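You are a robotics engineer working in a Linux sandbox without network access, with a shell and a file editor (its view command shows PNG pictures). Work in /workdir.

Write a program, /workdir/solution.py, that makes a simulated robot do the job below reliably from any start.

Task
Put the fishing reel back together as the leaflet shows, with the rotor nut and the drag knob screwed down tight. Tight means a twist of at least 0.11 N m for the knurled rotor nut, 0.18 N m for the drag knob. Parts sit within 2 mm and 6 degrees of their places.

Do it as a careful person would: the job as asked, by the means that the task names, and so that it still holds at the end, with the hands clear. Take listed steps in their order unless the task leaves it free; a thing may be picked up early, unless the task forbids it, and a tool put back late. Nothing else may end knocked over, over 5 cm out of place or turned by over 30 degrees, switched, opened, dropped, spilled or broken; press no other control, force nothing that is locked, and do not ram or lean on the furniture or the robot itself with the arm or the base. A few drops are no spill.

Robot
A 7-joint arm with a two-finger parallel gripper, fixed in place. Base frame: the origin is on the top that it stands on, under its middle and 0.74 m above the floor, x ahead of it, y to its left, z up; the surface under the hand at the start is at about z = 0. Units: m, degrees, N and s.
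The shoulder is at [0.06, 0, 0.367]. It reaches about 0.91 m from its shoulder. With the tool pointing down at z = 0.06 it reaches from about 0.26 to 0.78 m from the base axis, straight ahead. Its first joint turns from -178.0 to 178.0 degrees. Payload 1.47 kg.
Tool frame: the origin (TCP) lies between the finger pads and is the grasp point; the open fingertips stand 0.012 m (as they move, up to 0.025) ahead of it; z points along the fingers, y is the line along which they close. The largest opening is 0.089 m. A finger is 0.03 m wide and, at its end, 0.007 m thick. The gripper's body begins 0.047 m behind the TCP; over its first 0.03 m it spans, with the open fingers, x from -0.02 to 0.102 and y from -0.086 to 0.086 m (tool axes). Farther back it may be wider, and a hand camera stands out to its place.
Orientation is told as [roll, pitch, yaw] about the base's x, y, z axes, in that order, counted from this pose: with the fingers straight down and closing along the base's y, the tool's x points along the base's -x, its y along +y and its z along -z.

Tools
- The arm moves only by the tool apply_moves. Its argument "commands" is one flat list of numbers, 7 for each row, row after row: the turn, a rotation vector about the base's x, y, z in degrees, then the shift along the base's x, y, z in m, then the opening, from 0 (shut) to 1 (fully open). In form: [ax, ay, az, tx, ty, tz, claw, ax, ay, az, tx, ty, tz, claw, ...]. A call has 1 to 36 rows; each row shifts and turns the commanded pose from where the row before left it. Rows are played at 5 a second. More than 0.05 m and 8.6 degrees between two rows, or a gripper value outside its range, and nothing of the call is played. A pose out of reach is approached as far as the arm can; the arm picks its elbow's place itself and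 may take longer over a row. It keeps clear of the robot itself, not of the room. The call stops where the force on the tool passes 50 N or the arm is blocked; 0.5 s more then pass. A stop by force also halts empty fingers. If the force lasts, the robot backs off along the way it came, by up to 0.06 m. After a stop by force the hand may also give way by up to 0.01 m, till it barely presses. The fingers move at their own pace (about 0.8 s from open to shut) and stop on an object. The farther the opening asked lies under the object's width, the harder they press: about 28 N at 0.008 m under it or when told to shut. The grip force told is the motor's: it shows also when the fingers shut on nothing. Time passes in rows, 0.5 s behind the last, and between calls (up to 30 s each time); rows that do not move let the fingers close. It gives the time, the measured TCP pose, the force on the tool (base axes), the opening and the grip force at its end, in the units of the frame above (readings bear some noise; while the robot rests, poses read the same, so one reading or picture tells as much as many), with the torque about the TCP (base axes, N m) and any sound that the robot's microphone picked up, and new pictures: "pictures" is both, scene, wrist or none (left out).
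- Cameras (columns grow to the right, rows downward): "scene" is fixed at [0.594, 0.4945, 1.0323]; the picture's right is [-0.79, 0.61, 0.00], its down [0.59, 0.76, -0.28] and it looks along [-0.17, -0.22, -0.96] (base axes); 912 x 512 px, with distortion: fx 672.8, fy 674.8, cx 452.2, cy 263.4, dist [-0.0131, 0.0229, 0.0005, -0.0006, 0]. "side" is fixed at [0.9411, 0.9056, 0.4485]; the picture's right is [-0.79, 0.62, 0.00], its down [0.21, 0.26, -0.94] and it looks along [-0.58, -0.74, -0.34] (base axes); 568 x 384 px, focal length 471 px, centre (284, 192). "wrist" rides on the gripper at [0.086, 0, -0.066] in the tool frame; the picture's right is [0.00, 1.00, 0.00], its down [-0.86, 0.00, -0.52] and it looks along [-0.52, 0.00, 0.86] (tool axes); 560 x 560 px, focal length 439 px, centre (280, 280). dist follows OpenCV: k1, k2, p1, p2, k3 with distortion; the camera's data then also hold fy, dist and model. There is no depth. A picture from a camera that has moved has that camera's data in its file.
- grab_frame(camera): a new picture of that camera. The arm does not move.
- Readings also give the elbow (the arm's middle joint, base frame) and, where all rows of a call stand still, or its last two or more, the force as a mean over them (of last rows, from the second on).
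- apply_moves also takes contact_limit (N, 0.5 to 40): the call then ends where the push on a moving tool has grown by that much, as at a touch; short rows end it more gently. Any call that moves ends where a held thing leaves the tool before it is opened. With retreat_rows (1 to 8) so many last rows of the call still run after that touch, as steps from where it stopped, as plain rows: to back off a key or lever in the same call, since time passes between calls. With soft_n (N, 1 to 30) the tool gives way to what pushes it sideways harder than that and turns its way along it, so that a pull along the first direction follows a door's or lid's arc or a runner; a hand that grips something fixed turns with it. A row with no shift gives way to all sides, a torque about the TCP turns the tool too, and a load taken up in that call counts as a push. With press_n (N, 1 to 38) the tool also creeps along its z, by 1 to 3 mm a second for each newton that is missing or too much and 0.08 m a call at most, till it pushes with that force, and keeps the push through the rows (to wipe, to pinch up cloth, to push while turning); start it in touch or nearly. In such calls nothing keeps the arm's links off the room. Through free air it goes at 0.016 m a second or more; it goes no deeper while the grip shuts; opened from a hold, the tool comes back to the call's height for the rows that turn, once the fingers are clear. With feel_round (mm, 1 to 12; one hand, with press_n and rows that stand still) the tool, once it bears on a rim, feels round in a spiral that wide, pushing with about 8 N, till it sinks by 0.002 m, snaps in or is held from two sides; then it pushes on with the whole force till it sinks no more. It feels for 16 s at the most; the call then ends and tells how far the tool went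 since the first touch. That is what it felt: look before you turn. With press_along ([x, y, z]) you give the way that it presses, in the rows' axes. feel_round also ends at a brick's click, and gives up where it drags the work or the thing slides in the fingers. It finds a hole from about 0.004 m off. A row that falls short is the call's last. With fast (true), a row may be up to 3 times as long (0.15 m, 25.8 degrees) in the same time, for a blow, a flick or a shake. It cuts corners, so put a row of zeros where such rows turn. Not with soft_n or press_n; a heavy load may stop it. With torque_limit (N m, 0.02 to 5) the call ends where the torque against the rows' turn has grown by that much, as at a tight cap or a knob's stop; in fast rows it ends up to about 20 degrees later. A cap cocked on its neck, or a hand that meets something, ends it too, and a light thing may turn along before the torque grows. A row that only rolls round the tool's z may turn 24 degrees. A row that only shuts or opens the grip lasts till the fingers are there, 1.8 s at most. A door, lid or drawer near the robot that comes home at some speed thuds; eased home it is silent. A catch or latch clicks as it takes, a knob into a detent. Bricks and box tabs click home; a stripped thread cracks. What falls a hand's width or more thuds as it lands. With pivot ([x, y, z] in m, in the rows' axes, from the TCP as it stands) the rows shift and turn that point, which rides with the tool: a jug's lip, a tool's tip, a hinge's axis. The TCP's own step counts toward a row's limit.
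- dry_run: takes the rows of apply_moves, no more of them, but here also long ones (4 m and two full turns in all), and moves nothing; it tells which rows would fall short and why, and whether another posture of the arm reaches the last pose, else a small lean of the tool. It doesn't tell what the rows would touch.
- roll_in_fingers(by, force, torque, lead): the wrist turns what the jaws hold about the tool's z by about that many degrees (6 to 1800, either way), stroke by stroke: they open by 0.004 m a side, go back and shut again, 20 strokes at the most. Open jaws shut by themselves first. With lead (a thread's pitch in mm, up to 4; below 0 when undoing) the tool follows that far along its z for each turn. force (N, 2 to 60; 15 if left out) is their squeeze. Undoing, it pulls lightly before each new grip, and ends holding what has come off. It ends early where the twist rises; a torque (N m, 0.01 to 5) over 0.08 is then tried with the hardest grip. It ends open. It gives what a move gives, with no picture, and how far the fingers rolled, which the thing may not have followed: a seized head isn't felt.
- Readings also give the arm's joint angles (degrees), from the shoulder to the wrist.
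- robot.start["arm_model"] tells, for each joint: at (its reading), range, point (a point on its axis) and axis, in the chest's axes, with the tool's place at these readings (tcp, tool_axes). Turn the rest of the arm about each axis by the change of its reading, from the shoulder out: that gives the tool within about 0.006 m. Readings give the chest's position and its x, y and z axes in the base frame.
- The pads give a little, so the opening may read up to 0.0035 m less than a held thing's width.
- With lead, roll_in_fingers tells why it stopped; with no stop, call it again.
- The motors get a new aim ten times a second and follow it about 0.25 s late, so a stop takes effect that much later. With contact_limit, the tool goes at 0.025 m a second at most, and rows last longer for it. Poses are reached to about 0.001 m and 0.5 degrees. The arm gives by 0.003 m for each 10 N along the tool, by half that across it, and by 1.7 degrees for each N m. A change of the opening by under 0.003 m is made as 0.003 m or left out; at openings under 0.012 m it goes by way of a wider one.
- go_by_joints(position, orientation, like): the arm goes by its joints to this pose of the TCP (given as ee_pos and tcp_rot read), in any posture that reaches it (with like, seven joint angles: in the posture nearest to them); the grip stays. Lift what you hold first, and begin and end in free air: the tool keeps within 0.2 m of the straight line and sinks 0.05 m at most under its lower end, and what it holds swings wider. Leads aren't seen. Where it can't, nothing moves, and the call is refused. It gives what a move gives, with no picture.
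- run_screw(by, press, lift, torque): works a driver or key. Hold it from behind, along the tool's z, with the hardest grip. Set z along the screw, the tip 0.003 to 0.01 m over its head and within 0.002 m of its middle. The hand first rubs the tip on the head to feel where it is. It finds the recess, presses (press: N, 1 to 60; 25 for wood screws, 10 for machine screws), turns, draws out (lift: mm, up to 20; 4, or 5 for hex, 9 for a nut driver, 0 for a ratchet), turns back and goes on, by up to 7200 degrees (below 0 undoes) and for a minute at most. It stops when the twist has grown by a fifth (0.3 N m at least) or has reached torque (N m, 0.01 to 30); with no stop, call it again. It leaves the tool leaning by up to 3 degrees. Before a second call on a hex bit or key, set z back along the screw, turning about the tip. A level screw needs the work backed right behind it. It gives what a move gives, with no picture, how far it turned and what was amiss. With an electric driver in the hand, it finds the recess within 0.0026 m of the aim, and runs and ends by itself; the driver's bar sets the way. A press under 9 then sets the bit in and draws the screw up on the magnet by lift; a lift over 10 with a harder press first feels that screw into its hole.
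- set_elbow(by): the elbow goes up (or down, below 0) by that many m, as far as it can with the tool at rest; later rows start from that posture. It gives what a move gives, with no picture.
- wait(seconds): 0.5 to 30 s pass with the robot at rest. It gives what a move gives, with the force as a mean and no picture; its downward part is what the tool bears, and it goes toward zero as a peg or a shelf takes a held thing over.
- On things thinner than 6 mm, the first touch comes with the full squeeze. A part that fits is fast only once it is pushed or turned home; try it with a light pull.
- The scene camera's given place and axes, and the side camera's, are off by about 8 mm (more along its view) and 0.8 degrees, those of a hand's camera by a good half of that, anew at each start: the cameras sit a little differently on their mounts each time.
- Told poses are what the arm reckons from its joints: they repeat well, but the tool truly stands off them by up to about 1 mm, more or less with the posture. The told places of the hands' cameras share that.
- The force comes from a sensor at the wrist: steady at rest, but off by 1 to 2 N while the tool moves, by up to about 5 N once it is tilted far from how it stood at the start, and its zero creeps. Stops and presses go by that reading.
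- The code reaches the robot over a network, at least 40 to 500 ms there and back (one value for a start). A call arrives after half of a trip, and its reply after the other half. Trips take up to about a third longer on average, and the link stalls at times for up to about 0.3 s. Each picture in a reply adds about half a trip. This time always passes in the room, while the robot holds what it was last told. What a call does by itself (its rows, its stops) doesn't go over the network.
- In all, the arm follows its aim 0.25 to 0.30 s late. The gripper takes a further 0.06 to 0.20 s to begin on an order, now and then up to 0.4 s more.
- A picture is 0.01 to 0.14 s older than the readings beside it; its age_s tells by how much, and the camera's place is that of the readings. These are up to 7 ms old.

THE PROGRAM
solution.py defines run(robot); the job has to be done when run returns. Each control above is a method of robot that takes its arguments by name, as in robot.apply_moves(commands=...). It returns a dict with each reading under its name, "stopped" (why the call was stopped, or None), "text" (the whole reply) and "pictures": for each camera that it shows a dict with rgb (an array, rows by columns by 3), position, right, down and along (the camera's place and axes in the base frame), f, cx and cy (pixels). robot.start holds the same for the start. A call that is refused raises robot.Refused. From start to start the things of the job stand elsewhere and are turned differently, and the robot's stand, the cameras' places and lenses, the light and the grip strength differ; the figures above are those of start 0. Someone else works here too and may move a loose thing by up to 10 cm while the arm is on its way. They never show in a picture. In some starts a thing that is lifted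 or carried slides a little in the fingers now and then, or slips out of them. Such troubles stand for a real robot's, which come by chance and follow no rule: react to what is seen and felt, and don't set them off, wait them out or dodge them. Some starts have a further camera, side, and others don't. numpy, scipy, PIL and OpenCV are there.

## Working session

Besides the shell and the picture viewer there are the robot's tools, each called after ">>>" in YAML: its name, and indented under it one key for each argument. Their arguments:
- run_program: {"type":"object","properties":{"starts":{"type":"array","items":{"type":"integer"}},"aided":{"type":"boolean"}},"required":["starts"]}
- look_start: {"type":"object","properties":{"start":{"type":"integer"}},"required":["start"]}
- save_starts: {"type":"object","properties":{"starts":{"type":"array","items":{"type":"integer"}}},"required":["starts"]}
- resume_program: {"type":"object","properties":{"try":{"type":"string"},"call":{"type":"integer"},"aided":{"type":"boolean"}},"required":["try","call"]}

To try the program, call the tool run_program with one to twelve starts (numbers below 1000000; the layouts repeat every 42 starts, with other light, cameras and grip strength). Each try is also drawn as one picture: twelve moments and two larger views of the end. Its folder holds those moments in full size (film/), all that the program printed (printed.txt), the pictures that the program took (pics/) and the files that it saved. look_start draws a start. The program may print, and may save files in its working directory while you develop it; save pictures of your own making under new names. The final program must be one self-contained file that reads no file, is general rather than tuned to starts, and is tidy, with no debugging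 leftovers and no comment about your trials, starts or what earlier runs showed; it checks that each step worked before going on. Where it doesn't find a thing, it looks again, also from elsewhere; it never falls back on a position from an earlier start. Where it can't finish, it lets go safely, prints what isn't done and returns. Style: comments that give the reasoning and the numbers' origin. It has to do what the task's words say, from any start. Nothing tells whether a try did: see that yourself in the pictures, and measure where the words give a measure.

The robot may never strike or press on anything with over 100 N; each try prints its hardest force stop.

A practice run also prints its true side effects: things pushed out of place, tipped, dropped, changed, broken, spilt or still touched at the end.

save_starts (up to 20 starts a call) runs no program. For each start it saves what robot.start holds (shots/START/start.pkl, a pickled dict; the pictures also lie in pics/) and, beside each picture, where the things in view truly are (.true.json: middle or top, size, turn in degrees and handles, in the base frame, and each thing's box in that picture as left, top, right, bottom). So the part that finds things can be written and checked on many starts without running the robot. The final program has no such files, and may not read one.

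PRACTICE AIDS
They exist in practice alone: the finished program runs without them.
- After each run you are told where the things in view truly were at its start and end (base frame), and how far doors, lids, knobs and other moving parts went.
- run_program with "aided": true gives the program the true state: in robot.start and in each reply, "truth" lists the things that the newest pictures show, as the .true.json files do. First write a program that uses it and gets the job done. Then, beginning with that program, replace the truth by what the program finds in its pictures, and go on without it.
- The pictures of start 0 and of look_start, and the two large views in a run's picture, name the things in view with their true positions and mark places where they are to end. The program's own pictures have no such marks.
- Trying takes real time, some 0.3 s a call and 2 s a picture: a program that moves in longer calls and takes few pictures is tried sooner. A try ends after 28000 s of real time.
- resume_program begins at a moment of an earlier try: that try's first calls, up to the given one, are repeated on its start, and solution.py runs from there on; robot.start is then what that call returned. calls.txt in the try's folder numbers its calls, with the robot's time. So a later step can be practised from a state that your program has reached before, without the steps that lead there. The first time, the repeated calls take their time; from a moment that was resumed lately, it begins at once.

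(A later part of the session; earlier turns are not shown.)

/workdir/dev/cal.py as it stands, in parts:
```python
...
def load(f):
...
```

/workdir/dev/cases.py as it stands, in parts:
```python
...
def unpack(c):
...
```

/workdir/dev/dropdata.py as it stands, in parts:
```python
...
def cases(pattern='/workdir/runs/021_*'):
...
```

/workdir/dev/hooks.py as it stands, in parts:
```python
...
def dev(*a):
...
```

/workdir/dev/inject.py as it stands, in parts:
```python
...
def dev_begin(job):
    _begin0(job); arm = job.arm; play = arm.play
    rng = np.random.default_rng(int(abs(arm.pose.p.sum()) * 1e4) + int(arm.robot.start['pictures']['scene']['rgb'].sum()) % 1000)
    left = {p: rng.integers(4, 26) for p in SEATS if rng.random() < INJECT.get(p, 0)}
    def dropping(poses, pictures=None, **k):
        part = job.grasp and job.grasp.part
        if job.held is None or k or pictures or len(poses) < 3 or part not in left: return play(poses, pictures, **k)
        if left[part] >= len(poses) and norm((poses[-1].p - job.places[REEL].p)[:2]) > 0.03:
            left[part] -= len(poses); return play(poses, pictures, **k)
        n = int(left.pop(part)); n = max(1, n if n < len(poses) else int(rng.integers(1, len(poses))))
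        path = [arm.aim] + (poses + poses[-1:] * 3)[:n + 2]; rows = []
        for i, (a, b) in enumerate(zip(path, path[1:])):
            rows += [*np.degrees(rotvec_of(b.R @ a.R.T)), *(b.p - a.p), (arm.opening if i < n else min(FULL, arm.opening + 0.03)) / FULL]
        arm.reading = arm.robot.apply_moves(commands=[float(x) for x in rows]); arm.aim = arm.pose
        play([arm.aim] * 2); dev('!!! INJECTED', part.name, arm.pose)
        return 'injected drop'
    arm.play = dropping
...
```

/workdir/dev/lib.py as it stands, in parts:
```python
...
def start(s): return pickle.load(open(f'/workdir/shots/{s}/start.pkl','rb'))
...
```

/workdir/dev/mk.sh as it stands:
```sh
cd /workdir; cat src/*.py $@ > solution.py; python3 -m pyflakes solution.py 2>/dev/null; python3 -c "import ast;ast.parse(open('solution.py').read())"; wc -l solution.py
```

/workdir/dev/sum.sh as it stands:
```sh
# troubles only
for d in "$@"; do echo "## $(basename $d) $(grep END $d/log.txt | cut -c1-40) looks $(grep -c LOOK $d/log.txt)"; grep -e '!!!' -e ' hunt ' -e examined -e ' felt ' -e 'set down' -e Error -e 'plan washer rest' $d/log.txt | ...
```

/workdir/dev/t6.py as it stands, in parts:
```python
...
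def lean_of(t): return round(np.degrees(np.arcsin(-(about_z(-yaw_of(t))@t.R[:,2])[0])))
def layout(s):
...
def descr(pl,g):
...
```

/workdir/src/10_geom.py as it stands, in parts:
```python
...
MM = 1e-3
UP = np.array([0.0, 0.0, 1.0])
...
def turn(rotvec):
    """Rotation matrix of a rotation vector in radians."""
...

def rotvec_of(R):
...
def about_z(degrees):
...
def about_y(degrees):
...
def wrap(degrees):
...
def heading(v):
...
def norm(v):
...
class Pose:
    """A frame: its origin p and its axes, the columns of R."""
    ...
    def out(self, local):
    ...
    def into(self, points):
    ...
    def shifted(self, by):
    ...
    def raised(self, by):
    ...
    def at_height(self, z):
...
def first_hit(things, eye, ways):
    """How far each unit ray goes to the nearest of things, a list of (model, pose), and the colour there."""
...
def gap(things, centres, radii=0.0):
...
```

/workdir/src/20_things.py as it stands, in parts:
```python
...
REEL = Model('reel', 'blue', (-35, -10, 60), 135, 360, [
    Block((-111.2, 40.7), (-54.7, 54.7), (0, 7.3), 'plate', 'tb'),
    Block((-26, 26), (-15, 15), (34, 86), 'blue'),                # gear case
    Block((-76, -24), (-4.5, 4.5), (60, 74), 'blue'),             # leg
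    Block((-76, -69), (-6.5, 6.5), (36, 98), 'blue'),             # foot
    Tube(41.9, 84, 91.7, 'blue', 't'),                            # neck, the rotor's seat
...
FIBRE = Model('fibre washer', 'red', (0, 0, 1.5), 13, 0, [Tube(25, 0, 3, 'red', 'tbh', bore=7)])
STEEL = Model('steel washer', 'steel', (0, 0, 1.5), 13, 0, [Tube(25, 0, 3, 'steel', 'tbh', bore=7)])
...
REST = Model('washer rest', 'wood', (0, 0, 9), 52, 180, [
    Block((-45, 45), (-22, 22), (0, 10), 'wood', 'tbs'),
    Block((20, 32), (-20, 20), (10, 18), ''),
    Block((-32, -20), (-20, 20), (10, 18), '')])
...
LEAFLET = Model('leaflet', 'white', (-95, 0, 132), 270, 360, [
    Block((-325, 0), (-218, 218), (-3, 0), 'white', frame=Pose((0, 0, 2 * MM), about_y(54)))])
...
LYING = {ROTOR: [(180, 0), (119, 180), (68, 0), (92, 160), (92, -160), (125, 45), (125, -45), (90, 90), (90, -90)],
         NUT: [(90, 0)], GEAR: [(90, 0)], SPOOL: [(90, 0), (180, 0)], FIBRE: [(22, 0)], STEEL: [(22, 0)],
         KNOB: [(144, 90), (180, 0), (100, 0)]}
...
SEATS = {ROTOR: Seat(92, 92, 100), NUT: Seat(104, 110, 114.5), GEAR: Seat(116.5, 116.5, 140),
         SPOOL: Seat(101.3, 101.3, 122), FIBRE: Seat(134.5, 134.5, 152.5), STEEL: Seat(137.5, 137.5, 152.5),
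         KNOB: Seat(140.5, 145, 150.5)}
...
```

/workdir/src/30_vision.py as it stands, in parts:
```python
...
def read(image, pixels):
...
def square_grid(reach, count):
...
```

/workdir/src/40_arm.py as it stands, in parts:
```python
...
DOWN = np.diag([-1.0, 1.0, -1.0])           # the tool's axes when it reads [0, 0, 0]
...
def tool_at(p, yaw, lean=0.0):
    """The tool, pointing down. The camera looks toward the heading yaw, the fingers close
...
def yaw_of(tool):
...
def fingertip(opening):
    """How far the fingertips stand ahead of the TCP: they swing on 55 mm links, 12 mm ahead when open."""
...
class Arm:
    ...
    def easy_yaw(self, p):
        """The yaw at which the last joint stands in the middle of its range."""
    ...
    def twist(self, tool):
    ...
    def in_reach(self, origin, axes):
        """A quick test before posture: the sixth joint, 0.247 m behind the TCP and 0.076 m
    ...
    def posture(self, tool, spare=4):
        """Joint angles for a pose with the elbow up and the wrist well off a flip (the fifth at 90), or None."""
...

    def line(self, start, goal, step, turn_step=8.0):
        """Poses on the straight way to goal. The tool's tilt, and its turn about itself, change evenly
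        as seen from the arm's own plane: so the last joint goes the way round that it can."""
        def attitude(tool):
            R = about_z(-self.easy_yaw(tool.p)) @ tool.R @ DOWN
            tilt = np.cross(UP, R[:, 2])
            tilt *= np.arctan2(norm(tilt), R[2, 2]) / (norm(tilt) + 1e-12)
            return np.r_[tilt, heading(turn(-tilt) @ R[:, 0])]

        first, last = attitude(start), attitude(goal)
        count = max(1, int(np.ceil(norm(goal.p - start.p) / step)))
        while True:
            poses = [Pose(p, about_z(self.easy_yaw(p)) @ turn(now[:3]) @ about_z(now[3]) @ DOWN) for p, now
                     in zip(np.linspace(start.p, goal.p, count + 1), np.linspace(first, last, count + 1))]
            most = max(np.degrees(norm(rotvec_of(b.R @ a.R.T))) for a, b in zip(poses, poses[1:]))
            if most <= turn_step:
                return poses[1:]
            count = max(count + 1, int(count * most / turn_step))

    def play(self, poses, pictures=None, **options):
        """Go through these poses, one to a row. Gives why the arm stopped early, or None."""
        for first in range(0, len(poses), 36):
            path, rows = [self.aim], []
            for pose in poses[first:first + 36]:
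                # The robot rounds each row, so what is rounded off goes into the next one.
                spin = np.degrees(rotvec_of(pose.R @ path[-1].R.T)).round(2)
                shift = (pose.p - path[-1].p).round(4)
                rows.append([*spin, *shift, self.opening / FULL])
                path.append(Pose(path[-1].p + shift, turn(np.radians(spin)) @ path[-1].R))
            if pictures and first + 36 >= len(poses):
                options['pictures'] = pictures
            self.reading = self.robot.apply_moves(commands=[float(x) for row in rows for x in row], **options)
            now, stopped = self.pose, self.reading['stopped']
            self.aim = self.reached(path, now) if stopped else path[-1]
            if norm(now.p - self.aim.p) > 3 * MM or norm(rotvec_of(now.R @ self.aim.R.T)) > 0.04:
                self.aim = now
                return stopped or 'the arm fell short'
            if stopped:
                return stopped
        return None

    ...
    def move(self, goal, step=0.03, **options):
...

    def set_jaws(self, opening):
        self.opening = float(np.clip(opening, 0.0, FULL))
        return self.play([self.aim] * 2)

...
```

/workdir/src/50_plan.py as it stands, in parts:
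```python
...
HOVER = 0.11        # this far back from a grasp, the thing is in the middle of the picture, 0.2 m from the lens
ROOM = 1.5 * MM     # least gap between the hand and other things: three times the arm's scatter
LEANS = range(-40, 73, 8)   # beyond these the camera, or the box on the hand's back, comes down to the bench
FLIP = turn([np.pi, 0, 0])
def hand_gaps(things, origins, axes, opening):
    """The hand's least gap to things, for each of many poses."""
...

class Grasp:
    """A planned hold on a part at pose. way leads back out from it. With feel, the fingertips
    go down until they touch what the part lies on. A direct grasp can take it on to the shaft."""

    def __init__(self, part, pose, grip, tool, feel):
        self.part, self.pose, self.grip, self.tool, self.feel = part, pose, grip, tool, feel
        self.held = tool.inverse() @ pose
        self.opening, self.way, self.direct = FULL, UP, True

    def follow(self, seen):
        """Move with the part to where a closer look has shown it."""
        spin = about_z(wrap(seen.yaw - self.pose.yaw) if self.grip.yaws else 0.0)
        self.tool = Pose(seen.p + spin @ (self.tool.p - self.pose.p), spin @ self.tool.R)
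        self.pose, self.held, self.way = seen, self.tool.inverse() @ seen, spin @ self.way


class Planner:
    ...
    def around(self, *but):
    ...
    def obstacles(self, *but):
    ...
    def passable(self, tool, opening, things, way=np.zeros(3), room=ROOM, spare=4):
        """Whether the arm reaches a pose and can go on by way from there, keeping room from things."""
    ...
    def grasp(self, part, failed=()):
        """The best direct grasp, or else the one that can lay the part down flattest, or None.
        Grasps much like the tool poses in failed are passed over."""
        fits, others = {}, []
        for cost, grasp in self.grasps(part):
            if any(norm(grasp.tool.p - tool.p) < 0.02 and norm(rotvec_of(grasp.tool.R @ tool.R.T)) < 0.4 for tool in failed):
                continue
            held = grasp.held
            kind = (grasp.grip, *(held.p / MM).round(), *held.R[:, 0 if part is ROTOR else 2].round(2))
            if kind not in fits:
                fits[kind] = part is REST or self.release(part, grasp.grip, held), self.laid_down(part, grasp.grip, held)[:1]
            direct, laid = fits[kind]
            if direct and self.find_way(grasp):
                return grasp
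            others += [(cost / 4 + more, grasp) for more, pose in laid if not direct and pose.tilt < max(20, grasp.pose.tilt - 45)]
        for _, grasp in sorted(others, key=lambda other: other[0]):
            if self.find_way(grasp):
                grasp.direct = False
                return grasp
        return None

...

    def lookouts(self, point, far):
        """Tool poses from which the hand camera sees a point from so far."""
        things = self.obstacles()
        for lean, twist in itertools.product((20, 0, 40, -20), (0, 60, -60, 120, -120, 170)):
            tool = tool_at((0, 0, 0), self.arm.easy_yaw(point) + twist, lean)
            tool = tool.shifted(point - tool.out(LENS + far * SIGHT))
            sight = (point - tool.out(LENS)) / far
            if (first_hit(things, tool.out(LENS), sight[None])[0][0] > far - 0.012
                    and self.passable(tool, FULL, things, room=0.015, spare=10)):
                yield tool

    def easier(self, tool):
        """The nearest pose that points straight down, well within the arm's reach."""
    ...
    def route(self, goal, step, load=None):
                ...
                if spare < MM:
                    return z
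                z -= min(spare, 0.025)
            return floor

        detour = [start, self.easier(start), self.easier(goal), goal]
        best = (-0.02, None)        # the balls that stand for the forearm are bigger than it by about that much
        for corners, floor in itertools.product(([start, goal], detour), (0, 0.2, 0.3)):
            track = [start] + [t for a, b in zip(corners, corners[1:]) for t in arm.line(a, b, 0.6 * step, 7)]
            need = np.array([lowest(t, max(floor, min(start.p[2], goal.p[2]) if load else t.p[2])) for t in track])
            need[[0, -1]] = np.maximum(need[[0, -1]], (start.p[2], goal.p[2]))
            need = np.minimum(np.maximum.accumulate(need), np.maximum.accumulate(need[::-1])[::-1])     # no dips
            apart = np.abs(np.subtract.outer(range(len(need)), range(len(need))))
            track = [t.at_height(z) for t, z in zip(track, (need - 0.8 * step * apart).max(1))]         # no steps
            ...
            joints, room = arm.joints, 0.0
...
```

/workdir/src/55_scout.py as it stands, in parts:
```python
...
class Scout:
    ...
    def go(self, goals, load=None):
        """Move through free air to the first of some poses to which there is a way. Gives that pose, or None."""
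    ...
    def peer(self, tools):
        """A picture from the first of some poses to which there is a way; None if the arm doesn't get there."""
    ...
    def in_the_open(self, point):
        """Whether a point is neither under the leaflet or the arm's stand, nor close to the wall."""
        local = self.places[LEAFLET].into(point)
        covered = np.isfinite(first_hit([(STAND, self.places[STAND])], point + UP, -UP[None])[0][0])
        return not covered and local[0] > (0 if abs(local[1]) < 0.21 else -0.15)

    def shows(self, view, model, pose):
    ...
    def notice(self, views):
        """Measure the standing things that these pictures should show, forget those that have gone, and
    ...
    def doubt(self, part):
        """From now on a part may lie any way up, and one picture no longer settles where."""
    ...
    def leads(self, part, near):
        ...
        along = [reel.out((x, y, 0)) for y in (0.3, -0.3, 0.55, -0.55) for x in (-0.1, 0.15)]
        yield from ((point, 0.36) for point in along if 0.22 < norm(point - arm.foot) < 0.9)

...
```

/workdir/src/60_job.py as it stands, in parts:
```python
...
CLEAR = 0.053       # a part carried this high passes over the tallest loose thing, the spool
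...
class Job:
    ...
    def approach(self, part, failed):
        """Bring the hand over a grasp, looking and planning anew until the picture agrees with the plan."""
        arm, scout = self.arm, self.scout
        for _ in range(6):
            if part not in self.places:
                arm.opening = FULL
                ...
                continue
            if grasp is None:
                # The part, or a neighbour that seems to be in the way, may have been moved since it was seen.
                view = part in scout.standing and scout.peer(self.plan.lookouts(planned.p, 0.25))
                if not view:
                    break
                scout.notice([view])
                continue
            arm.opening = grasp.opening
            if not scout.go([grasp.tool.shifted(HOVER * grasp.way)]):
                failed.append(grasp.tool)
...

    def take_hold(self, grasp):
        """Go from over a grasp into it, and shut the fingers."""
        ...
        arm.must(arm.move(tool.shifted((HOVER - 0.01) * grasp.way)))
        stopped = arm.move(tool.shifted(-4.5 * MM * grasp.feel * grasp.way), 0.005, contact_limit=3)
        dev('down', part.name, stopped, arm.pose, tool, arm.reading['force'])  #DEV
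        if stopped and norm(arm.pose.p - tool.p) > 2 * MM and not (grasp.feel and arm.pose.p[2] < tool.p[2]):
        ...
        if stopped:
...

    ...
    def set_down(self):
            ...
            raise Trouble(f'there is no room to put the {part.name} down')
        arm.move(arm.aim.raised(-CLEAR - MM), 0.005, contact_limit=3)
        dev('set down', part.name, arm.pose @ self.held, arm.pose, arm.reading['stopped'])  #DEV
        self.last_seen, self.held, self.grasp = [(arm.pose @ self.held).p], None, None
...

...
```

View /workdir/runs/029_start165/film.png

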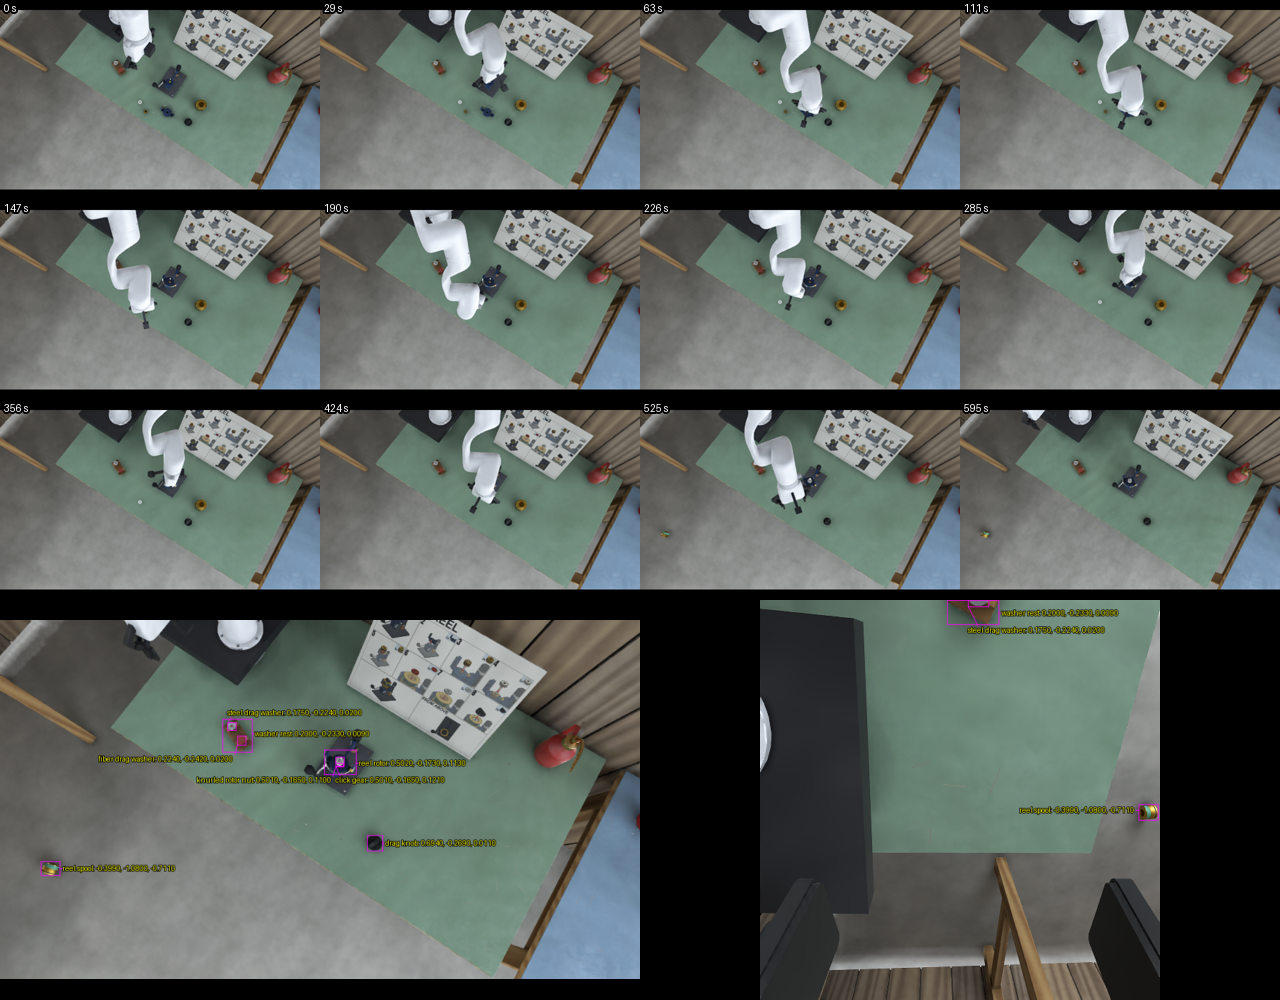

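```bash
cd /workdir && python3 - <<'E'
f='src/40_arm.py'; s=open(f).read()
a=s.index('    def line(self, start, goal'); b=s.index('    def play(self')
s=s[:a]+'''    def line(self, start, goal, step, turn_step=8.0, arc=False):
        """Poses on the way to goal, straight or else on an arc round the base. The tool's tilt, and its turn about
        itself, change evenly as seen from the arm's own plane: so the last joint goes the way round that it can."""
        def attitude(tool):
            R = about_z(-self.easy_yaw(tool.p)) @ tool.R @ DOWN
            tilt = np.cross(UP, R[:, 2])
            tilt *= np.arctan2(norm(tilt), R[2, 2]) / (norm(tilt) + 1e-12)
            return np.r_[tilt, heading(turn(-tilt) @ R[:, 0])]

        def at(share):
            p = self.foot + about_z(share * sweep) @ ((1 - share) * (start.p - self.foot) + share * unswept)
            now = (1 - share) * first + share * last
            return Pose(p, about_z(self.easy_yaw(p)) @ turn(now[:3]) @ about_z(now[3]) @ DOWN)

        first, last = attitude(start), attitude(goal)
        sweep = (self.easy_yaw(goal.p) - self.easy_yaw(start.p)) * arc
        unswept, count = about_z(-sweep) @ (goal.p - self.foot), 1 + int(abs(last[3] - first[3]) // 90)
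        while True:
            poses = [at(share) for share in np.linspace(0, 1, count + 1)]
            most = max(max(np.degrees(norm(rotvec_of(b.R @ a.R.T))) / turn_step, norm(b.p - a.p) / step)
                       for a, b in zip(poses, poses[1:]))
            if most <= 1:
                return poses[1:]
            count = max(count + 1, int(count * most))

'''+s[b:]
s=s.replace('''    def set_jaws(self, opening):''','''    def touch(self, goal, limit=3):
        """Move to a pose, or until the tool meets something. The last 8 mm, where that is
        expected, go at 0.008 m/s, since a hard thing met any faster gives a sharp knock."""
        way = goal.p - self.aim.p
        near = goal.shifted(-way * min(1.0, 8 * MM / (norm(way) + 1e-9)))
        return self.play(self.line(self.aim, near, 0.005) + self.line(near, goal, 0.00165), contact_limit=limit)

    def set_jaws(self, opening):''')
open(f,'w').write(s)

f='src/50_plan.py'; s=open(f).read()
s=s.replace("arm.line(a, b, 0.6 * step, 7)]","arm.line(a, b, 0.6 * step, 7, arc=True)]")
s=s.replace('''class Grasp:''','''def tried(tool, failed):
    """Whether a tool pose is much like one of those that have failed."""
    return any(norm(tool.p - other.p) < 0.02 and norm(rotvec_of(tool.R @ other.R.T)) < 0.4 for other in failed)


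class Grasp:''',1)
s=s.replace('''            if any(norm(grasp.tool.p - tool.p) < 0.02 and norm(rotvec_of(grasp.tool.R @ tool.R.T)) < 0.4 for tool in failed):
''','''            if tried(grasp.tool, failed):
''')
s=s.replace('''    def lookouts(self, point, far):''','''    def drags(self, part):
        """The ways to draw a part that can't be grasped into the open, under the shut fingertips:
        (the tool's pose on it, the tool's way out, the shift), the most useful first."""
        pose, things = self.places[part], self.obstacles(part)
        middle, corners = pose.out(part.middle), pose.out(part.corners)
        floor, touching = corners[:, 2].min(), min(0.0, gap(things, corners)) - MM
        eyes = middle + np.c_[square_grid(0.7 * part.radius, 7), np.ones(49)]
        depths = [first_hit([(part, pose)], eye, -UP[None])[0][0] for eye in eyes]
        tops = [eye - UP * depth for eye, depth in zip(eyes, depths) if np.isfinite(depth)]
        # Leaning, the fingertips bear with their lower corners.
        tools = [tool_at((0, 0, 0), self.arm.easy_yaw(middle) + twist, lean) @ Pose((np.sign(lean) * 0.015, 0, -fingertip(0)))
                 for lean in sorted(range(-40, 57, 8), key=abs) for twist in sorted(range(-165, 166, 15), key=abs)]

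        def awkward(shift):
            there = Pose(middle + shift)
            return 0.7 * norm(self.easier(there).p - there.p) - gap(self.around(part), there.p + np.outer((0, 0.05), UP), 0.06)

        for shift in sorted((far * about_z(by)[0] for by in range(0, 360, 20) for far in (0.06, 0.03)), key=awkward):
            steps = np.linspace(0, 1, 13)[:, None, None] * shift
            if gap(things, corners + steps) < touching:
                continue
            # Pressed behind its middle by about its height times the friction, it doesn't tip.
            tops.sort(key=lambda top: norm((top - middle + 0.4 * (top[2] - floor) * shift / norm(shift))[:2]))
            for top in tops[:5]:
                origins, axes = np.array([tool.p + top for tool in tools]), np.array([tool.R for tool in tools])
                room = np.minimum(hand_gaps(things, origins, axes, 0.0), hand_gaps([(part, pose)], origins + 6 * MM * UP, axes, 0.0))
                for tool in (Pose(origins[i], axes[i]) for i in np.flatnonzero(room >= ROOM)):
                    for way in (UP, -tool.R[:, 2]) if self.passable(tool, 0.0, things, shift) else ():
                        if all(self.passable(end.raised(6 * MM), 0.0, things, HOVER * way) for end in (tool, tool.shifted(shift))):
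                            yield tool, way, shift

    def lookouts(self, point, far):''')
open(f,'w').write(s)
E
cat > dev/t10.py <<'E'
exec(open('/workdir/dev/cases.py').read())
for c in pickle.load(open('dev/cases.pkl','rb')):
    a,P,pl,m=unpack(c); print(c['name'],m.name,'in reel',(P[REEL].into(P[m].out(m.middle))*1000).round(),'tilt %.0f'%P[m].tilt)
    for k in range(3):
        t0=time.time(); d=next(pl.drags(m),None)
        if d is None: print('   none %.1fs'%(time.time()-t0)); break
        P[m]=P[m].shifted(d[2]); g=pl.grasp(m)
        print('   lean',lean_of(d[0]),'twist %.0f'%a.twist(d[0]),'way',d[1].round(1),'shift',(d[2]@P[REEL].R*1000).round(),'%.1fs'%(time.time()-t0),'->',g and descr(pl,g))
        if g: break
E
python3 dev/t10.py
```

```text
029_start158 rotor in reel [-74. -43.  48.] tilt 125
   lean -32 twist -1 way [0. 0. 1.] shift [-11. -59.   0.] 1.1s -> G2 l24 o-8 b6.0 g5.1 REGRASP->64
029_start159 fibre washer in reel [ 23. -62.   7.] tilt 26
   none 5.8s
029_start160 rotor in reel [ 58. -10.  20.] tilt 109
   lean -8 twist -0 way [0. 0. 1.] shift [60.  6.  0.] 0.6s -> G0 l-16 o-0 b5.0 g4.3 REGRASP->21
029_start166 rotor nut in reel [-236.    1.   10.] tilt 90
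   lean -8 twist 16 way [0. 0. 1.] shift [60.  7.  0.] 3.7s -> G0 l56 o-11 b0.0 g1.7 z+1 UP
029_start168 fibre washer in reel [-38. -42.  10.] tilt 0
   lean -24 twist -45 way [ 0.4 -0.2  0.9] shift [ 12. -59.   0.] 0.6s -> G0 l0 o0 b4.5 g5.7 z+16
029_start170 rotor in reel [-22. -72.  19.] tilt 110
   lean -8 twist -32 way [0. 0. 1.] shift [-16. -58.   0.] 0.7s -> G0 l-8 o8 b10.0 g4.2 REGRASP->30
029_start172 rotor in reel [ 92. -38.  21.] tilt 0
   lean 0 twist 1 way [0. 0. 1.] shift [56. 21.  0.] 0.3s -> G0 l0 o-0 b10.0 g24.9 z+0
029_start173 steel washer in reel [-158.  -82.    2.] tilt 0
   lean 8 twist -74 way [0. 0. 1.] shift [ 53. -29.  -0.] 1.7s -> G0 l0 o0 b-0.7 g2.8 z+8 feel
```

```bash
cd /workdir && python3 - <<'E'
f='src/50_plan.py'; s=open(f).read()
a=s.index('    def drags(self'); b=s.index('    def lookouts(self')
s=s[:a]+'''    def presses(self, part):
        """Where the shut fingertips have room to press on a part: (a point on its top, the tool's poses there)."""
        pose, things = self.places[part], self.obstacles(part)
        middle = pose.out(part.middle)
        # Leaning, they bear with their lower corners.
        tools = [tool_at((0, 0, 0), self.arm.easy_yaw(middle) + twist, lean) @ Pose((np.sign(lean) * 0.015, 0, -fingertip(0)))
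                 for lean in sorted(LEANS, key=abs) for twist in sorted(range(-165, 166, 15), key=abs)]
        origins, axes = np.array([tool.p for tool in tools]), np.array([tool.R for tool in tools])
        for eye in middle + np.c_[square_grid(0.8 * part.radius, 7), np.ones(49)]:
            depth = first_hit([(part, pose)], eye, -UP[None])[0][0]
            if np.isfinite(depth):
                top = eye - UP * depth
                room = np.minimum(hand_gaps(things, origins + top, axes, 0.0),
                                  hand_gaps([(part, pose)], origins + top + 6 * MM * UP, axes, 0.0))
                roomy = [tools[i].shifted(top) for i in np.flatnonzero(room >= ROOM)]
                yield top, [tool for tool in roomy if self.arm.in_reach(tool.p, tool.R)]

    def drags(self, part):
        """The ways to draw a part that can't be grasped into the open, under the shut fingertips:
        (the tool's pose on it, the tool's way out, the shift), the most useful first."""
        pose, things, presses = self.places[part], self.obstacles(part), list(self.presses(part))
        middle, corners = pose.out(part.middle), pose.out(part.corners)
        floor, touching = corners[:, 2].min(), min(0.0, gap(things, corners)) - MM

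        def awkward(shift):
            there = Pose(middle + shift)
            return 0.7 * norm(self.easier(there).p - there.p) - gap(self.around(part), there.p + np.outer((0, 0.05), UP), 0.06)

        @functools.cache
        def ways_out(tool):
            return [way for way in (UP, -tool.R[:, 2]) if self.passable(tool.raised(6 * MM), 0.0, things, HOVER * way)]

        for shift in sorted((far * about_z(by)[0] for by in range(0, 360, 20) for far in (0.06, 0.03)), key=awkward):
            if gap(things, corners + np.linspace(0, 1, 13)[:, None, None] * shift) < touching:
                continue
            # Pressed behind its middle by about its height times the friction, it doesn't tip.
            presses.sort(key=lambda press: norm((press[0] - middle + 0.4 * (press[0][2] - floor) * shift / norm(shift))[:2]))
            for tool in itertools.islice((tool for _, tools in presses for tool in tools), 600):
                for way in ways_out(tool):
                    if self.passable(tool, 0.0, things, shift) and self.passable(tool.shifted(shift), 0.0, things, HOVER * way):
                        yield tool, way, shift

'''+s[b:]
open(f,'w').write(s)
E
python3 dev/t10.py
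cat > dev/t11.py <<'E'
exec(open('/workdir/dev/cases.py').read())
rng=np.random.default_rng(int(sys.argv[1])); N={'grasp':0,'drag':0,'none':0}; T0=time.time()
while time.time()-T0<float(sys.argv[2]):
    s=rng.integers(42); a,P,pl=layout(s); k=rng.integers(7); m=list(SEATS)[k]
    for q in list(SEATS)[:k]: P[q]=P[REEL].raised(SEATS[q].home)
    def settle(p,R):
        for lev in (0,.0073):
            pose=Pose(p,R); pose=pose.raised(lev-pose.out(m.corners)[:,2].min())
            if gap(pl.around(m),np.vstack([pose.out(m.corners),pose.out(m.middle)]))>-1e-4 and gap([(m,pose)],P[REEL].out(REEL.corners))>-1e-4: return pose
    while True:
        ly=[(0,0)]*len(LYING[m])+(LYING[m] if m not in (FIBRE,STEEL) else []); t,sd=ly[rng.integers(len(ly))]
        pose=settle(P[REEL].out((rng.uniform(-.15,.1),rng.uniform(-.11,.11),0)),about_z(rng.uniform(0,360))@about_y(t)@about_z(-sd))
        if pose: break
    P[m]=pose; o=f"{s} {m.name} {(P[REEL].into(pose.out(m.middle))*1000).round()} tilt {t}"; t0=time.time(); res='grasp'
    for k in range(4):
        if pl.grasp(m): break
        d=next(pl.drags(m),None); res='drag'
        if d is None or k==3: res='none'; break
        o+=f' drag(l{lean_of(d[0])} {(d[2]@P[REEL].R*1000).round()[:2]})'; P[m]=settle(P[m].p+d[2]*.8,P[m].R) or P[m].shifted(d[2])
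    N[res]+=1
    if res=='none' or k>1: print(res,o,'%.0fs'%(time.time()-t0),flush=True)
print(N)
E
python3 dev/t11.py 1 450 > /tmp/a.txt & python3 dev/t11.py 2 450 > /tmp/b.txt; wait; cat /tmp/a.txt /tmp/b.txt
```

```text
029_start158 rotor in reel [-74. -43.  48.] tilt 125
   lean -8 twist -46 way [0. 0. 1.] shift [-11. -59.   0.] 2.4s -> G2 l24 o-8 b6.0 g5.1 REGRASP->64
029_start159 fibre washer in reel [ 23. -62.   7.] tilt 26
   none 2.8s
029_start160 rotor in reel [ 58. -10.  20.] tilt 109
   lean -8 twist 15 way [0. 0. 1.] shift [60.  6.  0.] 1.7s -> G0 l-16 o-0 b5.0 g4.3 REGRASP->21
029_start166 rotor nut in reel [-236.    1.   10.] tilt 90
   lean -8 twist 16 way [0. 0. 1.] shift [60.  7.  0.] 4.8s -> G0 l56 o-11 b0.0 g1.7 z+1 UP
029_start168 fibre washer in reel [-38. -42.  10.] tilt 0
   lean -24 twist -45 way [ 0.4 -0.2  0.9] shift [ 12. -59.   0.] 3.5s -> G0 l0 o0 b4.5 g5.7 z+16
029_start170 rotor in reel [-22. -72.  19.] tilt 110
   lean -8 twist -33 way [0. 0. 1.] shift [-16. -58.   0.] 1.9s -> G0 l-8 o8 b10.0 g4.2 REGRASP->30
029_start172 rotor in reel [ 92. -38.  21.] tilt 0
   lean 0 twist 1 way [0. 0. 1.] shift [56. 21.  0.] 1.3s -> G0 l0 o-0 b10.0 g24.9 z+0
029_start173 steel washer in reel [-158.  -82.    2.] tilt 0
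   lean 8 twist -74 way [0. 0. 1.] shift [ 53. -29.  -0.] 4.2s -> G0 l0 o0 b-0.7 g2.8 z+8 feel
none 6 click gear [ 27. -69.  11.] tilt 90 4s
none 40 steel washer [ 33. -69.   1.] tilt 0 7s
none 0 fibre washer [23.  5.  9.] tilt 0 7s
none 39 steel washer [ 10. -26.   9.] tilt 0 8s
drag 9 steel washer [  8. -30.   9.] tilt 0 drag(l64 [  4. -60.]) drag(l-16 [-36. -48.]) 16s
drag 34 steel washer [13. 23.  9.] tilt 0 drag(l64 [59.  9.]) drag(l-32 [59.  9.]) 15s
none 27 rotor nut [-16.  17.  18.] tilt 90 4s
none 24 fibre washer [12. 19.  9.] tilt 0 7s
none 7 rotor nut [-19.  -5.  13.] tilt 0 5s
none 32 fibre washer [ 6. -0.  9.] tilt 0 6s
none 29 drag knob [-80.  47.  11.] tilt 180 drag(l0 [-18.  24.]) drag(l24 [-24. -55.]) drag(l40 [-12. -28.]) 46s
none 8 fibre washer [ 20. -13.   9.] tilt 0 7s
drag 18 drag knob [-56. -10.  11.] tilt 180 drag(l-32 [ -5. -60.]) drag(l0 [ 16. -58.]) 27s
drag 32 rotor [ 37. -92.  28.] tilt 0 drag(l-8 [46. 38.]) drag(l-8 [46. 38.]) 15s
none 15 click gear [ 27. -43.  18.] tilt 90 4s
{'grasp': 66, 'drag': 20, 'none': 11}
drag 25 click gear [-37.  -3.  11.] tilt 0 drag(l48 [ -6. -29.]) drag(l48 [  9. -59.]) 19s
none 25 fibre washer [ 28. -68.   1.] tilt 0 7s
drag 26 steel washer [-3. 28.  9.] tilt 0 drag(l64 [ 1. 60.]) drag(l-32 [22. 56.]) 15s
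none 40 steel washer [-21.  39.   9.] tilt 0 15s
none 34 drag knob [ -0. -14.  18.] tilt 0 9s
none 30 click gear [ 35. -70.   4.] tilt 0 6s
drag 33 drag knob [-43. -12.  11.] tilt 180 drag(l40 [  8. -59.]) drag(l40 [  8. -59.]) 28s
none 37 rotor nut [-55.   8.  18.] tilt 90 5s
none 18 fibre washer [ 33. -48.   9.] tilt 0 6s
{'grasp': 84, 'drag': 18, 'none': 6}
```

```bash
cd /workdir && cat > /tmp/q.py <<'E'
exec(open('/workdir/dev/cases.py').read())
c=pickle.load(open('dev/cases.pkl','rb'))[1]; a,P,pl,m=unpack(c); th=pl.obstacles(m)
for top,tools in pl.presses(m):
    if tools: print((P[REEL].into(top)*1000).round(),len(tools),[(lean_of(t),round(wrap(yaw_of(t)-P[REEL].yaw)),[int(pl.passable(t.raised(.006),0.,th,HOVER*w)) for w in (UP,-t.R[:,2])]) for t in tools if a.posture(t) is not None][:8])
corners=P[m].out(m.corners); print(gap(th,corners))
for by in range(0,360,20):
    sh=.03*about_z(by)[0]; print((sh@P[REEL].R*1000).round(), round(1000*gap(th,corners+np.linspace(0,1,13)[:,None,None]*sh),1),end='; ')
E
python3 /tmp/q.py
```

```text
[ 13. -68.   6.] 2 [(16, -37, [0, 0]), (56, -112, [0, 0])]
[ 13. -61.   9.] 3 []
[ 13. -58.  11.] 5 []
[ 17. -55.  12.] 2 []
0.0
[30. -2. -0.] 0.0; [ 27. -12.  -0.] 0.0; [ 22. -21.  -0.] 0.0; [ 13. -27.  -0.] 0.0; [  3. -30.  -0.] 0.0; [ -7. -29.  -0.] 0.0; [-17. -25.  -0.] 0.0; [-24. -18.  -0.] 0.0; [-29.  -8.  -0.] 0.0; [-30.   2.   0.] 0.0; [-27.  12.   0.] -2.8; [-22.  21.   0.] -3.6; [-13.  27.   0.] -3.6; [-3. 30.  0.] -3.6; [ 7. 29.  0.] -3.6; [17. 25.  0.] -3.5; [24. 18.  0.] -3.5; [29.  8.  0.] -1.0; 
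```

```bash
cd /workdir && python3 - <<'E'
f='src/50_plan.py'; s=open(f).read()
s=s.replace('''        (the tool's pose on it, the tool's way out, the shift), the most useful first."""''','''        (the tool's pose on it, where the tool comes from, the shift, the way out), the most useful first."""''')
s=s.replace('''        @functools.cache
        def ways_out(tool):
            return [way for way in (UP, -tool.R[:, 2]) if self.passable(tool.raised(6 * MM), 0.0, things, HOVER * way)]

''','''        reachable = functools.cache(lambda tool: self.arm.posture(tool) is not None)
''')
s=s.replace('''            for tool in itertools.islice((tool for _, tools in presses for tool in tools), 600):
                for way in ways_out(tool):
                    if self.passable(tool, 0.0, things, shift) and self.passable(tool.shifted(shift), 0.0, things, HOVER * way):
                        yield tool, way, shift
''','''            for tool in itertools.islice((tool for _, tools in presses for tool in tools if reachable(tool)), 300):
                ways = (HOVER * UP, -HOVER * tool.R[:, 2], shift) if self.passable(tool, 0.0, things, shift) else ()
                ways_in = [way for way in ways if self.passable(tool.raised(POISED), 0.0, self.obstacles(), way)]
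                ways_out = [way for way in ways[:2] if self.passable(tool.shifted(shift), 0.0, things, way)]
                if ways_in and ways_out:
                    yield tool, ways_in[0], shift, ways_out[0]
''')
s=s.replace("origins + top + 6 * MM * UP","origins + top + POISED * UP")
s=s.replace("LEANS = range","POISED = 6 * MM     # the fingertips stop this far over a part before they feel for it\nLEANS = range")
open(f,'w').write(s)

f='src/60_job.py'; s=open(f).read()
s=s.replace('''        arm, scout = self.arm, self.scout
        for _ in range(6):
''','''        arm, scout, looked = self.arm, self.scout, False
        for _ in range(10):
''')
a=s.index('            if grasp is None:\n'); b=s.index('            arm.opening = grasp.opening')
s=s[:a]+'''            if grasp is None:
                if part in scout.standing and not looked:
                    # The part, or a neighbour that seems to be in the way, may have been moved since it was seen.
                    looked, view = True, scout.peer(self.plan.lookouts(planned.p, 0.25))
                    scout.notice([view] if view else [])
                elif part is REST or not self.drag(part, failed):
                    break
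                continue
'''+s[b:]
s=s.replace('''    def take_hold(self, grasp):''','''    def drag(self, part, failed):
        """Draw a part that the fingers can't get round into the open, pressing lightly on it. Gives whether it could try."""
        arm = self.arm
        arm.opening = 0.0
        drags = (drag for drag in self.plan.drags(part) if not tried(drag[0], failed))
        for tool, way_in, shift, way_out in itertools.islice(drags, 4):
            failed.append(tool)
            dev('drag', part.name, tool, way_in, shift, way_out)  #DEV
            if not self.scout.go([tool.raised(POISED).shifted(way_in)]):
                continue
            self.last_seen = [self.places.pop(part).p + 0.7 * shift]
            self.scout.doubt(part)
            arm.set_jaws(0.0)
            if arm.touch(tool.raised(POISED)) and norm(arm.aim.p - tool.p) > 2 * POISED:
                arm.move(tool.raised(POISED).shifted(way_in), 0.015)
                return True
            arm.move(arm.aim.raised(-2 * POISED), 0.0016, contact_limit=2)
            end = arm.aim.shifted(shift)
            for _ in range(3):
                if not arm.play([arm.aim] * 3 + arm.line(arm.aim, end.at_height(arm.aim.p[2]), 0.003),
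                                press_n=3, press_along=[0, 0, -1]) or norm(arm.reading['force']) > 8:
                    break
            dev('dragged', arm.pose, end, arm.reading['force'], arm.reading['stopped'])  #DEV
            arm.move(arm.aim.shifted(way_out), 0.015)
            return True
        return False

    def take_hold(self, grasp):''')
s=s.replace('''        stopped = arm.move(tool.shifted(-4.5 * MM * grasp.feel * grasp.way), 0.005, contact_limit=3)
''','''        stopped = arm.touch(tool.shifted(-4.5 * MM * grasp.feel * grasp.way))
''')
s=s.replace("        arm.move(arm.aim.raised(-CLEAR - MM), 0.005, contact_limit=3)\n","        arm.touch(arm.aim.raised(-CLEAR - MM))\n")
open(f,'w').write(s)

f='src/55_scout.py'; s=open(f).read()
s=s.replace('''        """Whether a point is neither under the leaflet or the arm's stand, nor close to the wall."""
        local = self.places[LEAFLET].into(point)
''','''        """Whether a point is before the arm, neither under its stand or the leaflet nor close to the wall."""
        local, out = self.places[LEAFLET].into(point), point - self.arm.foot
''').replace('''        return not covered and local[0] > (0 if abs(local[1]) < 0.21 else -0.15)
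''','''        return (norm(out) < 0.95 and abs(heading(out)) < 115 and not covered
                and local[0] > (-0.015 if abs(local[1]) < 0.21 else -0.15))
''').replace("if 0.22 < norm(point - arm.foot) < 0.9)","if self.in_the_open(point))")
open(f,'w').write(s)
E
sed -i "s/'way',d\[1\].round(1)/'way',d[1].round(2)/" dev/t10.py; python3 dev/t10.py; N=60 sh dev/sum.sh runs/029_start{162,169,171} | grep -v -e 'TROUBLE inj' | cut -c1-120
```

```text
029_start158 rotor in reel [-74. -43.  48.] tilt 125
   lean -8 twist -46 way [0.   0.   0.11] shift [-11. -59.   0.] 2.2s -> G2 l24 o-8 b6.0 g5.1 REGRASP->64
029_start159 fibre washer in reel [ 23. -62.   7.] tilt 26
   lean 16 twist 73 way [-0.03 -0.05  0.  ] shift [-33. -50.  -0.] 3.0s -> G0 l0 o-8 b3.2 g3.0 z+18
029_start160 rotor in reel [ 58. -10.  20.] tilt 109
   lean -8 twist 15 way [0.   0.   0.11] shift [60.  6.  0.] 1.5s -> G0 l-16 o-0 b5.0 g4.3 REGRASP->21
029_start166 rotor nut in reel [-236.    1.   10.] tilt 90
   lean -8 twist 16 way [0.   0.   0.11] shift [60.  7.  0.] 4.2s -> G0 l56 o-11 b0.0 g1.7 z+1 UP
029_start168 fibre washer in reel [-38. -42.  10.] tilt 0
   lean -24 twist -45 way [ 0.04 -0.02  0.1 ] shift [ 12. -59.   0.] 3.2s -> G0 l0 o0 b4.5 g5.7 z+16
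029_start170 rotor in reel [-22. -72.  19.] tilt 110
   lean -8 twist -33 way [0.   0.   0.11] shift [-16. -58.   0.] 1.9s -> G0 l-8 o8 b10.0 g4.2 REGRASP->30
029_start172 rotor in reel [ 92. -38.  21.] tilt 0
   lean 0 twist 1 way [0.   0.   0.11] shift [56. 21.  0.] 1.3s -> G0 l0 o-0 b10.0 g24.9 z+0
029_start173 steel washer in reel [-158.  -82.    2.] tilt 0
   lean 8 twist -74 way [0.   0.   0.11] shift [ 53. -29.  -0.] 3.9s -> G0 l0 o0 b-0.7 g2.8 z+8 feel
## 029_start162 1009.6 END real 1729 cpu 97.52 looks 66
  67.9 !!! INJECTED rotor <772.1 60.9 92.1 y-218.2 lean 0.2>
  68.9 hunt rotor [775.8 58.13 0] 0.32
  90.5 examined rotor 2 0.8814 <763.0 56.9 -0.1 y-26.6> [763 56.9 20.93]
 155.4 !!! INJECTED rotor nut <277.1 -87.6 81.8 y-194.9 lean 0.1>
 156.6 hunt rotor nut [276.9 -87.56 0] 0.32
 178.0 examined rotor nut 2 0.918 <278.1 -87.0 0.5 y0.0> [278.1 -86.95 5.991]
 338.1 !!! INJECTED click gear <593.0 116.5 81.5 y-164.9 lean 0.0>
 339.4 hunt click gear [592.9 116.5 0] 0.32
 353.0 examined click gear 2 0.8322 <598.5 117.5 1.1 y15.4 tilt 8.3> [598.9 117.9 5.042]
 402.4 !!! INJECTED spool <645.7 -170.5 95.1 y-194.3 lean 0.3>
 403.4 hunt spool [646.4 -169.8 0] 0.32
 416.9 examined spool 2 0.7802 <644.0 -276.0 44.6 y0.0 lean 0.0> [644 -276 22.13]
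 444.5 set down spool <653.9 -85.3 29.1 y85.6 lean 88.3> <654.7 -78.2 31.6 y-96.1 lean 72.3> stopped in row 11: the forc
 449.4 hunt spool [653.9 -85.34 29.08] 0.32
 470.2 examined spool 2 0.7559 <653.1 -84.7 28.8 y84.2 lean 90.0> [655.4 -62.35 28.81]
 525.3 !!! INJECTED fibre washer <685.4 -107.6 79.7 y-142.0 lean 0.1>
 526.6 hunt fibre washer [685.8 -107.7 0] 0.32
 541.2 examined fibre washer 2 0.9762 <698.1 -112.6 0.1 y0.0> [698.1 -112.6 1.554]
 599.0 !!! INJECTED steel washer <655.3 -113.7 81.6 y-170.3 lean 15.0>
 600.2 hunt steel washer [653.4 -113.9 0] 0.32
 614.2 examined steel washer 2 0.9414 <667.9 -120.6 -0.0 y0.0> [667.9 -120.6 1.487]
 661.9 !!! INJECTED drag knob <294.8 137.7 80.2 y-150.4 lean 0.4>
 663.2 hunt drag knob [294.7 137.7 0] 0.32
 684.4 examined drag knob 2 0.884 <312.9 76.9 22.7 y-81.1 lean 0.0> [312.9 76.86 11.7]
 715.7 set down drag knob <655.9 -73.2 19.0 y179.5 tilt 67.8> <654.5 -85.4 29.1 y-96.3 lean 72.2> None
 720.4 hunt drag knob [655.9 -73.16 18.99] 0.32
 738.6 examined drag knob 2 0.9307 <657.4 -88.8 -0.4 y176.6> [657.4 -88.8 10.61]
## 029_start169 1010.9 END real 1860 cpu 146.5 looks 66
  62.1 !!! TROUBLE stopped in row 5: the held thing left the tool; the commanded pose is now the measured one <582.0 -29
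  63.4 hunt rotor [582 -292.2 0] 0.32
  93.0 examined rotor 2 0.9039 <583.0 -291.8 -0.3 y-177.0> [583 -291.8 20.66]
 118.8 !!! INJECTED rotor <540.0 -240.7 104.7 y-215.7 lean 0.1>
 120.0 hunt rotor [539.7 -240.5 0] 0.32
 151.6 examined rotor 2 0.8795 <550.2 -252.2 -0.4 y168.6> [550.2 -252.2 20.56]
 222.3 !!! INJECTED rotor nut <450.8 -84.5 164.1 y-191.5 lean 0.2>
 223.3 hunt rotor nut [450.7 -84.41 0] 0.32
 241.6 examined rotor nut 2 0.9021 <446.6 -73.7 -0.3 y0.0> [446.6 -73.74 5.204]
 408.6 !!! INJECTED click gear <677.3 -186.0 86.7 y-212.9 lean 22.2>
 409.8 hunt click gear [675.3 -184.8 0] 0.32
 423.5 examined click gear 2 0.8209 <686.3 -151.1 -0.2 y-0.0> [686.3 -151.1 3.772]
 455.2 felt <466.6 -155.6 116.0 y-9.5 tilt 0.5> [0.2 0 1.9] 0.0204
 478.2 !!! INJECTED spool <547.6 -141.9 184.0 y-192.7 lean 0.2>
 479.2 hunt spool [547 -142 0] 0.32
 493.2 examined spool 2 0.8136 <653.6 -154.2 44.5 y0.0 lean 0.0> [653.6 -154.2 22]
 520.3 set down spool <618.3 -222.9 29.5 y-113.3 lean 87.9> <615.5 -229.3 32.5 y66.1 lean 71.9> None
 525.3 hunt spool [618.3 -222.9 29.52] 0.32
 544.6 examined spool 2 0.7498 <616.7 -219.8 29.1 y-113.7 lean 88.3> [607.6 -240.4 28.44]
 609.5 !!! INJECTED fibre washer <564.2 -76.7 85.9 y-146.3 lean 0.1>
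 610.7 hunt fibre washer [564.2 -76.6 0] 0.32
 624.9 examined fibre washer 2 0.9787 <570.4 -64.0 -0.4 y0.0> [570.4 -64.02 1.082]
 674.5 !!! INJECTED steel washer <570.1 -93.8 97.1 y-157.1 lean 0.1>
 675.5 hunt steel washer [569.6 -93.99 0] 0.32
 690.0 examined steel washer 2 0.9135 <568.7 -73.6 -0.5 y-0.0> [568.7 -73.59 1.01]
 742.5 !!! INJECTED drag knob <360.7 -119.5 126.3 y-204.8 lean 8.2>
 743.5 hunt drag knob [359.1 -117.5 0] 0.32
 762.1 examined drag knob 2 0.8857 <398.5 -81.6 -1.0 y-35.8> [398.5 -81.55 10.05]
## 029_start171 1315.5 END real 2168 cpu 163.6 looks 81
  77.2 !!! INJECTED rotor <550.5 163.0 174.7 y-184.9 lean 0.2>
  78.5 hunt rotor [550 162.7 0] 0.32
 103.5 examined rotor 2 0.8661 <499.0 190.8 -0.2 y-143.2> [499 190.8 20.8]
 170.1 !!! INJECTED rotor nut <267.7 73.1 84.0 y-166.4 lean 8.2>
 171.5 hunt rotor nut [264.2 72.33 0] 0.32
 200.3 examined rotor nut 2 0.8958 <244.2 70.9 -0.2 y0.0> [244.2 70.87 5.325]
 217.1 !!! TROUBLE stopped in row 5: the held thing left the tool; the commanded pose is now the measured one <251.8 72.
 218.7 hunt rotor nut [249.7 72.35 0] 0.32
 241.8 examined rotor nut 2 0.903 <246.4 71.3 -0.2 y0.0> [246.4 71.34 5.33]
 425.3 !!! INJECTED click gear <545.9 199.8 118.6 y-156.8 lean 0.0>
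 426.7 hunt click gear [544.7 200.4 0] 0.32
 449.6 examined click gear 2 0.8127 <548.3 206.6 9.3 y-138.4 lean 89.6> [545.3 203.9 9.295]
 504.9 !!! INJECTED spool <299.4 235.0 95.3 y-134.8 lean 0.2>
 506.2 hunt spool [299.4 235.1 0] 0.32
 535.0 examined spool 2 0.7402 <175.3 204.6 45.0 y0.0 lean 0.0> [175.3 204.6 22.53]
 560.4 set down spool <360.4 199.8 29.4 y-61.6 lean 88.3> <364.0 193.6 31.6 y-239.9 lean 72.3> None
 566.1 hunt spool [360.4 199.8 29.43] 0.32
 588.4 examined spool 2 0.7526 <359.4 199.5 28.4 y-60.1 lean 90.0> [370.6 180 28.38]
 652.3 !!! INJECTED fibre washer <616.0 84.0 139.3 y-147.6 lean 0.2>
 653.6 hunt fibre washer [616.2 83.62 0] 0.32
 668.8 examined fibre washer 2 0.9748 <673.0 55.3 -0.3 y0.0> [673 55.33 1.183]
 729.0 !!! INJECTED steel washer <746.1 39.1 80.6 y-138.5 lean 7.9>
 730.4 hunt steel washer [747.8 40.57 0] 0.32
 746.4 examined steel washer 2 0.4828 <558.0 130.2 10.0 y0.0> [558 130.2 11.45]
 759.7 examined steel washer 2 0.847 <761.5 38.0 10.0 y0.0> [761.5 37.99 11.51]
 817.2 !!! INJECTED drag knob <526.8 101.3 200.1 y-167.6 lean 0.3>
 830.8 hunt drag knob [341.4 -22.88 20.75] 0.25
 852.5 hunt drag knob [551 83.5 168.7] 0.25
 877.3 examined drag knob 2 0.5965 <534.3 107.1 165.8 y-60.1 lean 29.5> [530 103.7 156.2]
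 928.5 set down drag knob <399.4 120.7 15.4 y-162.0 tilt 62.6> <395.9 131.6 30.5 y-252.0 lean 72.1> stopped in row 11: t
 934.4 hunt drag knob [399.4 120.7 15.36] 0.32
 954.3 examined drag knob 2 0.8975 <395.3 128.8 22.0 y-130.3 lean 0.0> [395.3 128.8 10.96]
 990.5 set down drag knob <398.9 121.0 19.1 y108.6 tilt 68.0> <394.9 133.0 28.7 y-251.8 lean 72.0> None
 996.0 hunt drag knob [398.9 121 19.06] 0.32
1022.4 examined drag knob 2 0.9128 <390.2 142.3 -0.4 y-22.1> [390.2 142.3 10.61]
```

```bash
cd /workdir; sed -i 's/rng.integers(4, 26)/rng.integers(8, 30)/; s/int(rng.integers(1, len(poses)))/int(rng.integers(len(poses) \/\/ 2, len(poses)))/' dev/inject.py; (timeout 560 python3 dev/t6b.py 2 6 8 11 16 26 37 38 0 1 3 4 5 | cut -c1-200); sh dev/mk.sh dev/hooks.py dev/inject.py
```

```text
2: asher(r=0.81 G0 l40 o-8 b2.0 g3.6 z+15 j5=49 end [66. 47.]) 8s
6: asher(r=0.79 G0 l48 o-11 b2.0 g5.2 z+14 j5=61 end [81. 36.]) 6s
8: spool(r=0.20 G0 l-8 o-0 b13.0 g19.2 z+12 j5=-33 end [ 45. -11.]) 7s
11: asher(r=0.21 G0 l-16 o-0 b2.0 g3.8 z+18 j5=66 end [-11.   4.]) asher(r=0.16 G0 l-16 o11 b2.0 g4.9 z+12 j5=68 end [-28.  10.]) 45s
1925 solution.pyTraceback (most recent call last):
  File "/workdir/dev/t6b.py", line 23, in <module>
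    gr=pl.grasp(REST); o+=' REST:'+(descr.__call__(pl,gr) if 0 else f'l{lean_of(gr.tool)}' if gr else 'None'); sh=0.035*about_z(heading(a.foot-P[REST].p))[:,0]
  File "/workdir/src/50_plan.py", line 133, in grasp
    fits[kind] = part is REST or self.release(part, grasp.grip, held), self.laid_down(part, grasp.grip, held)[:1]
                                                                       ~~~~~~~~~~~~~~^^^^^^^^^^^^^^^^^^^^^^^^
  File "/workdir/src/50_plan.py", line 177, in laid_down
    settles = pose.tilt < RIGHTING[part] or any(abs(pose.tilt - tilt) < 4.5 for tilt, _ in LYING[part])
                          ~~~~~~~~^^^^^^
KeyError: <__main__.Model object at 0x7f2b220be550>
```

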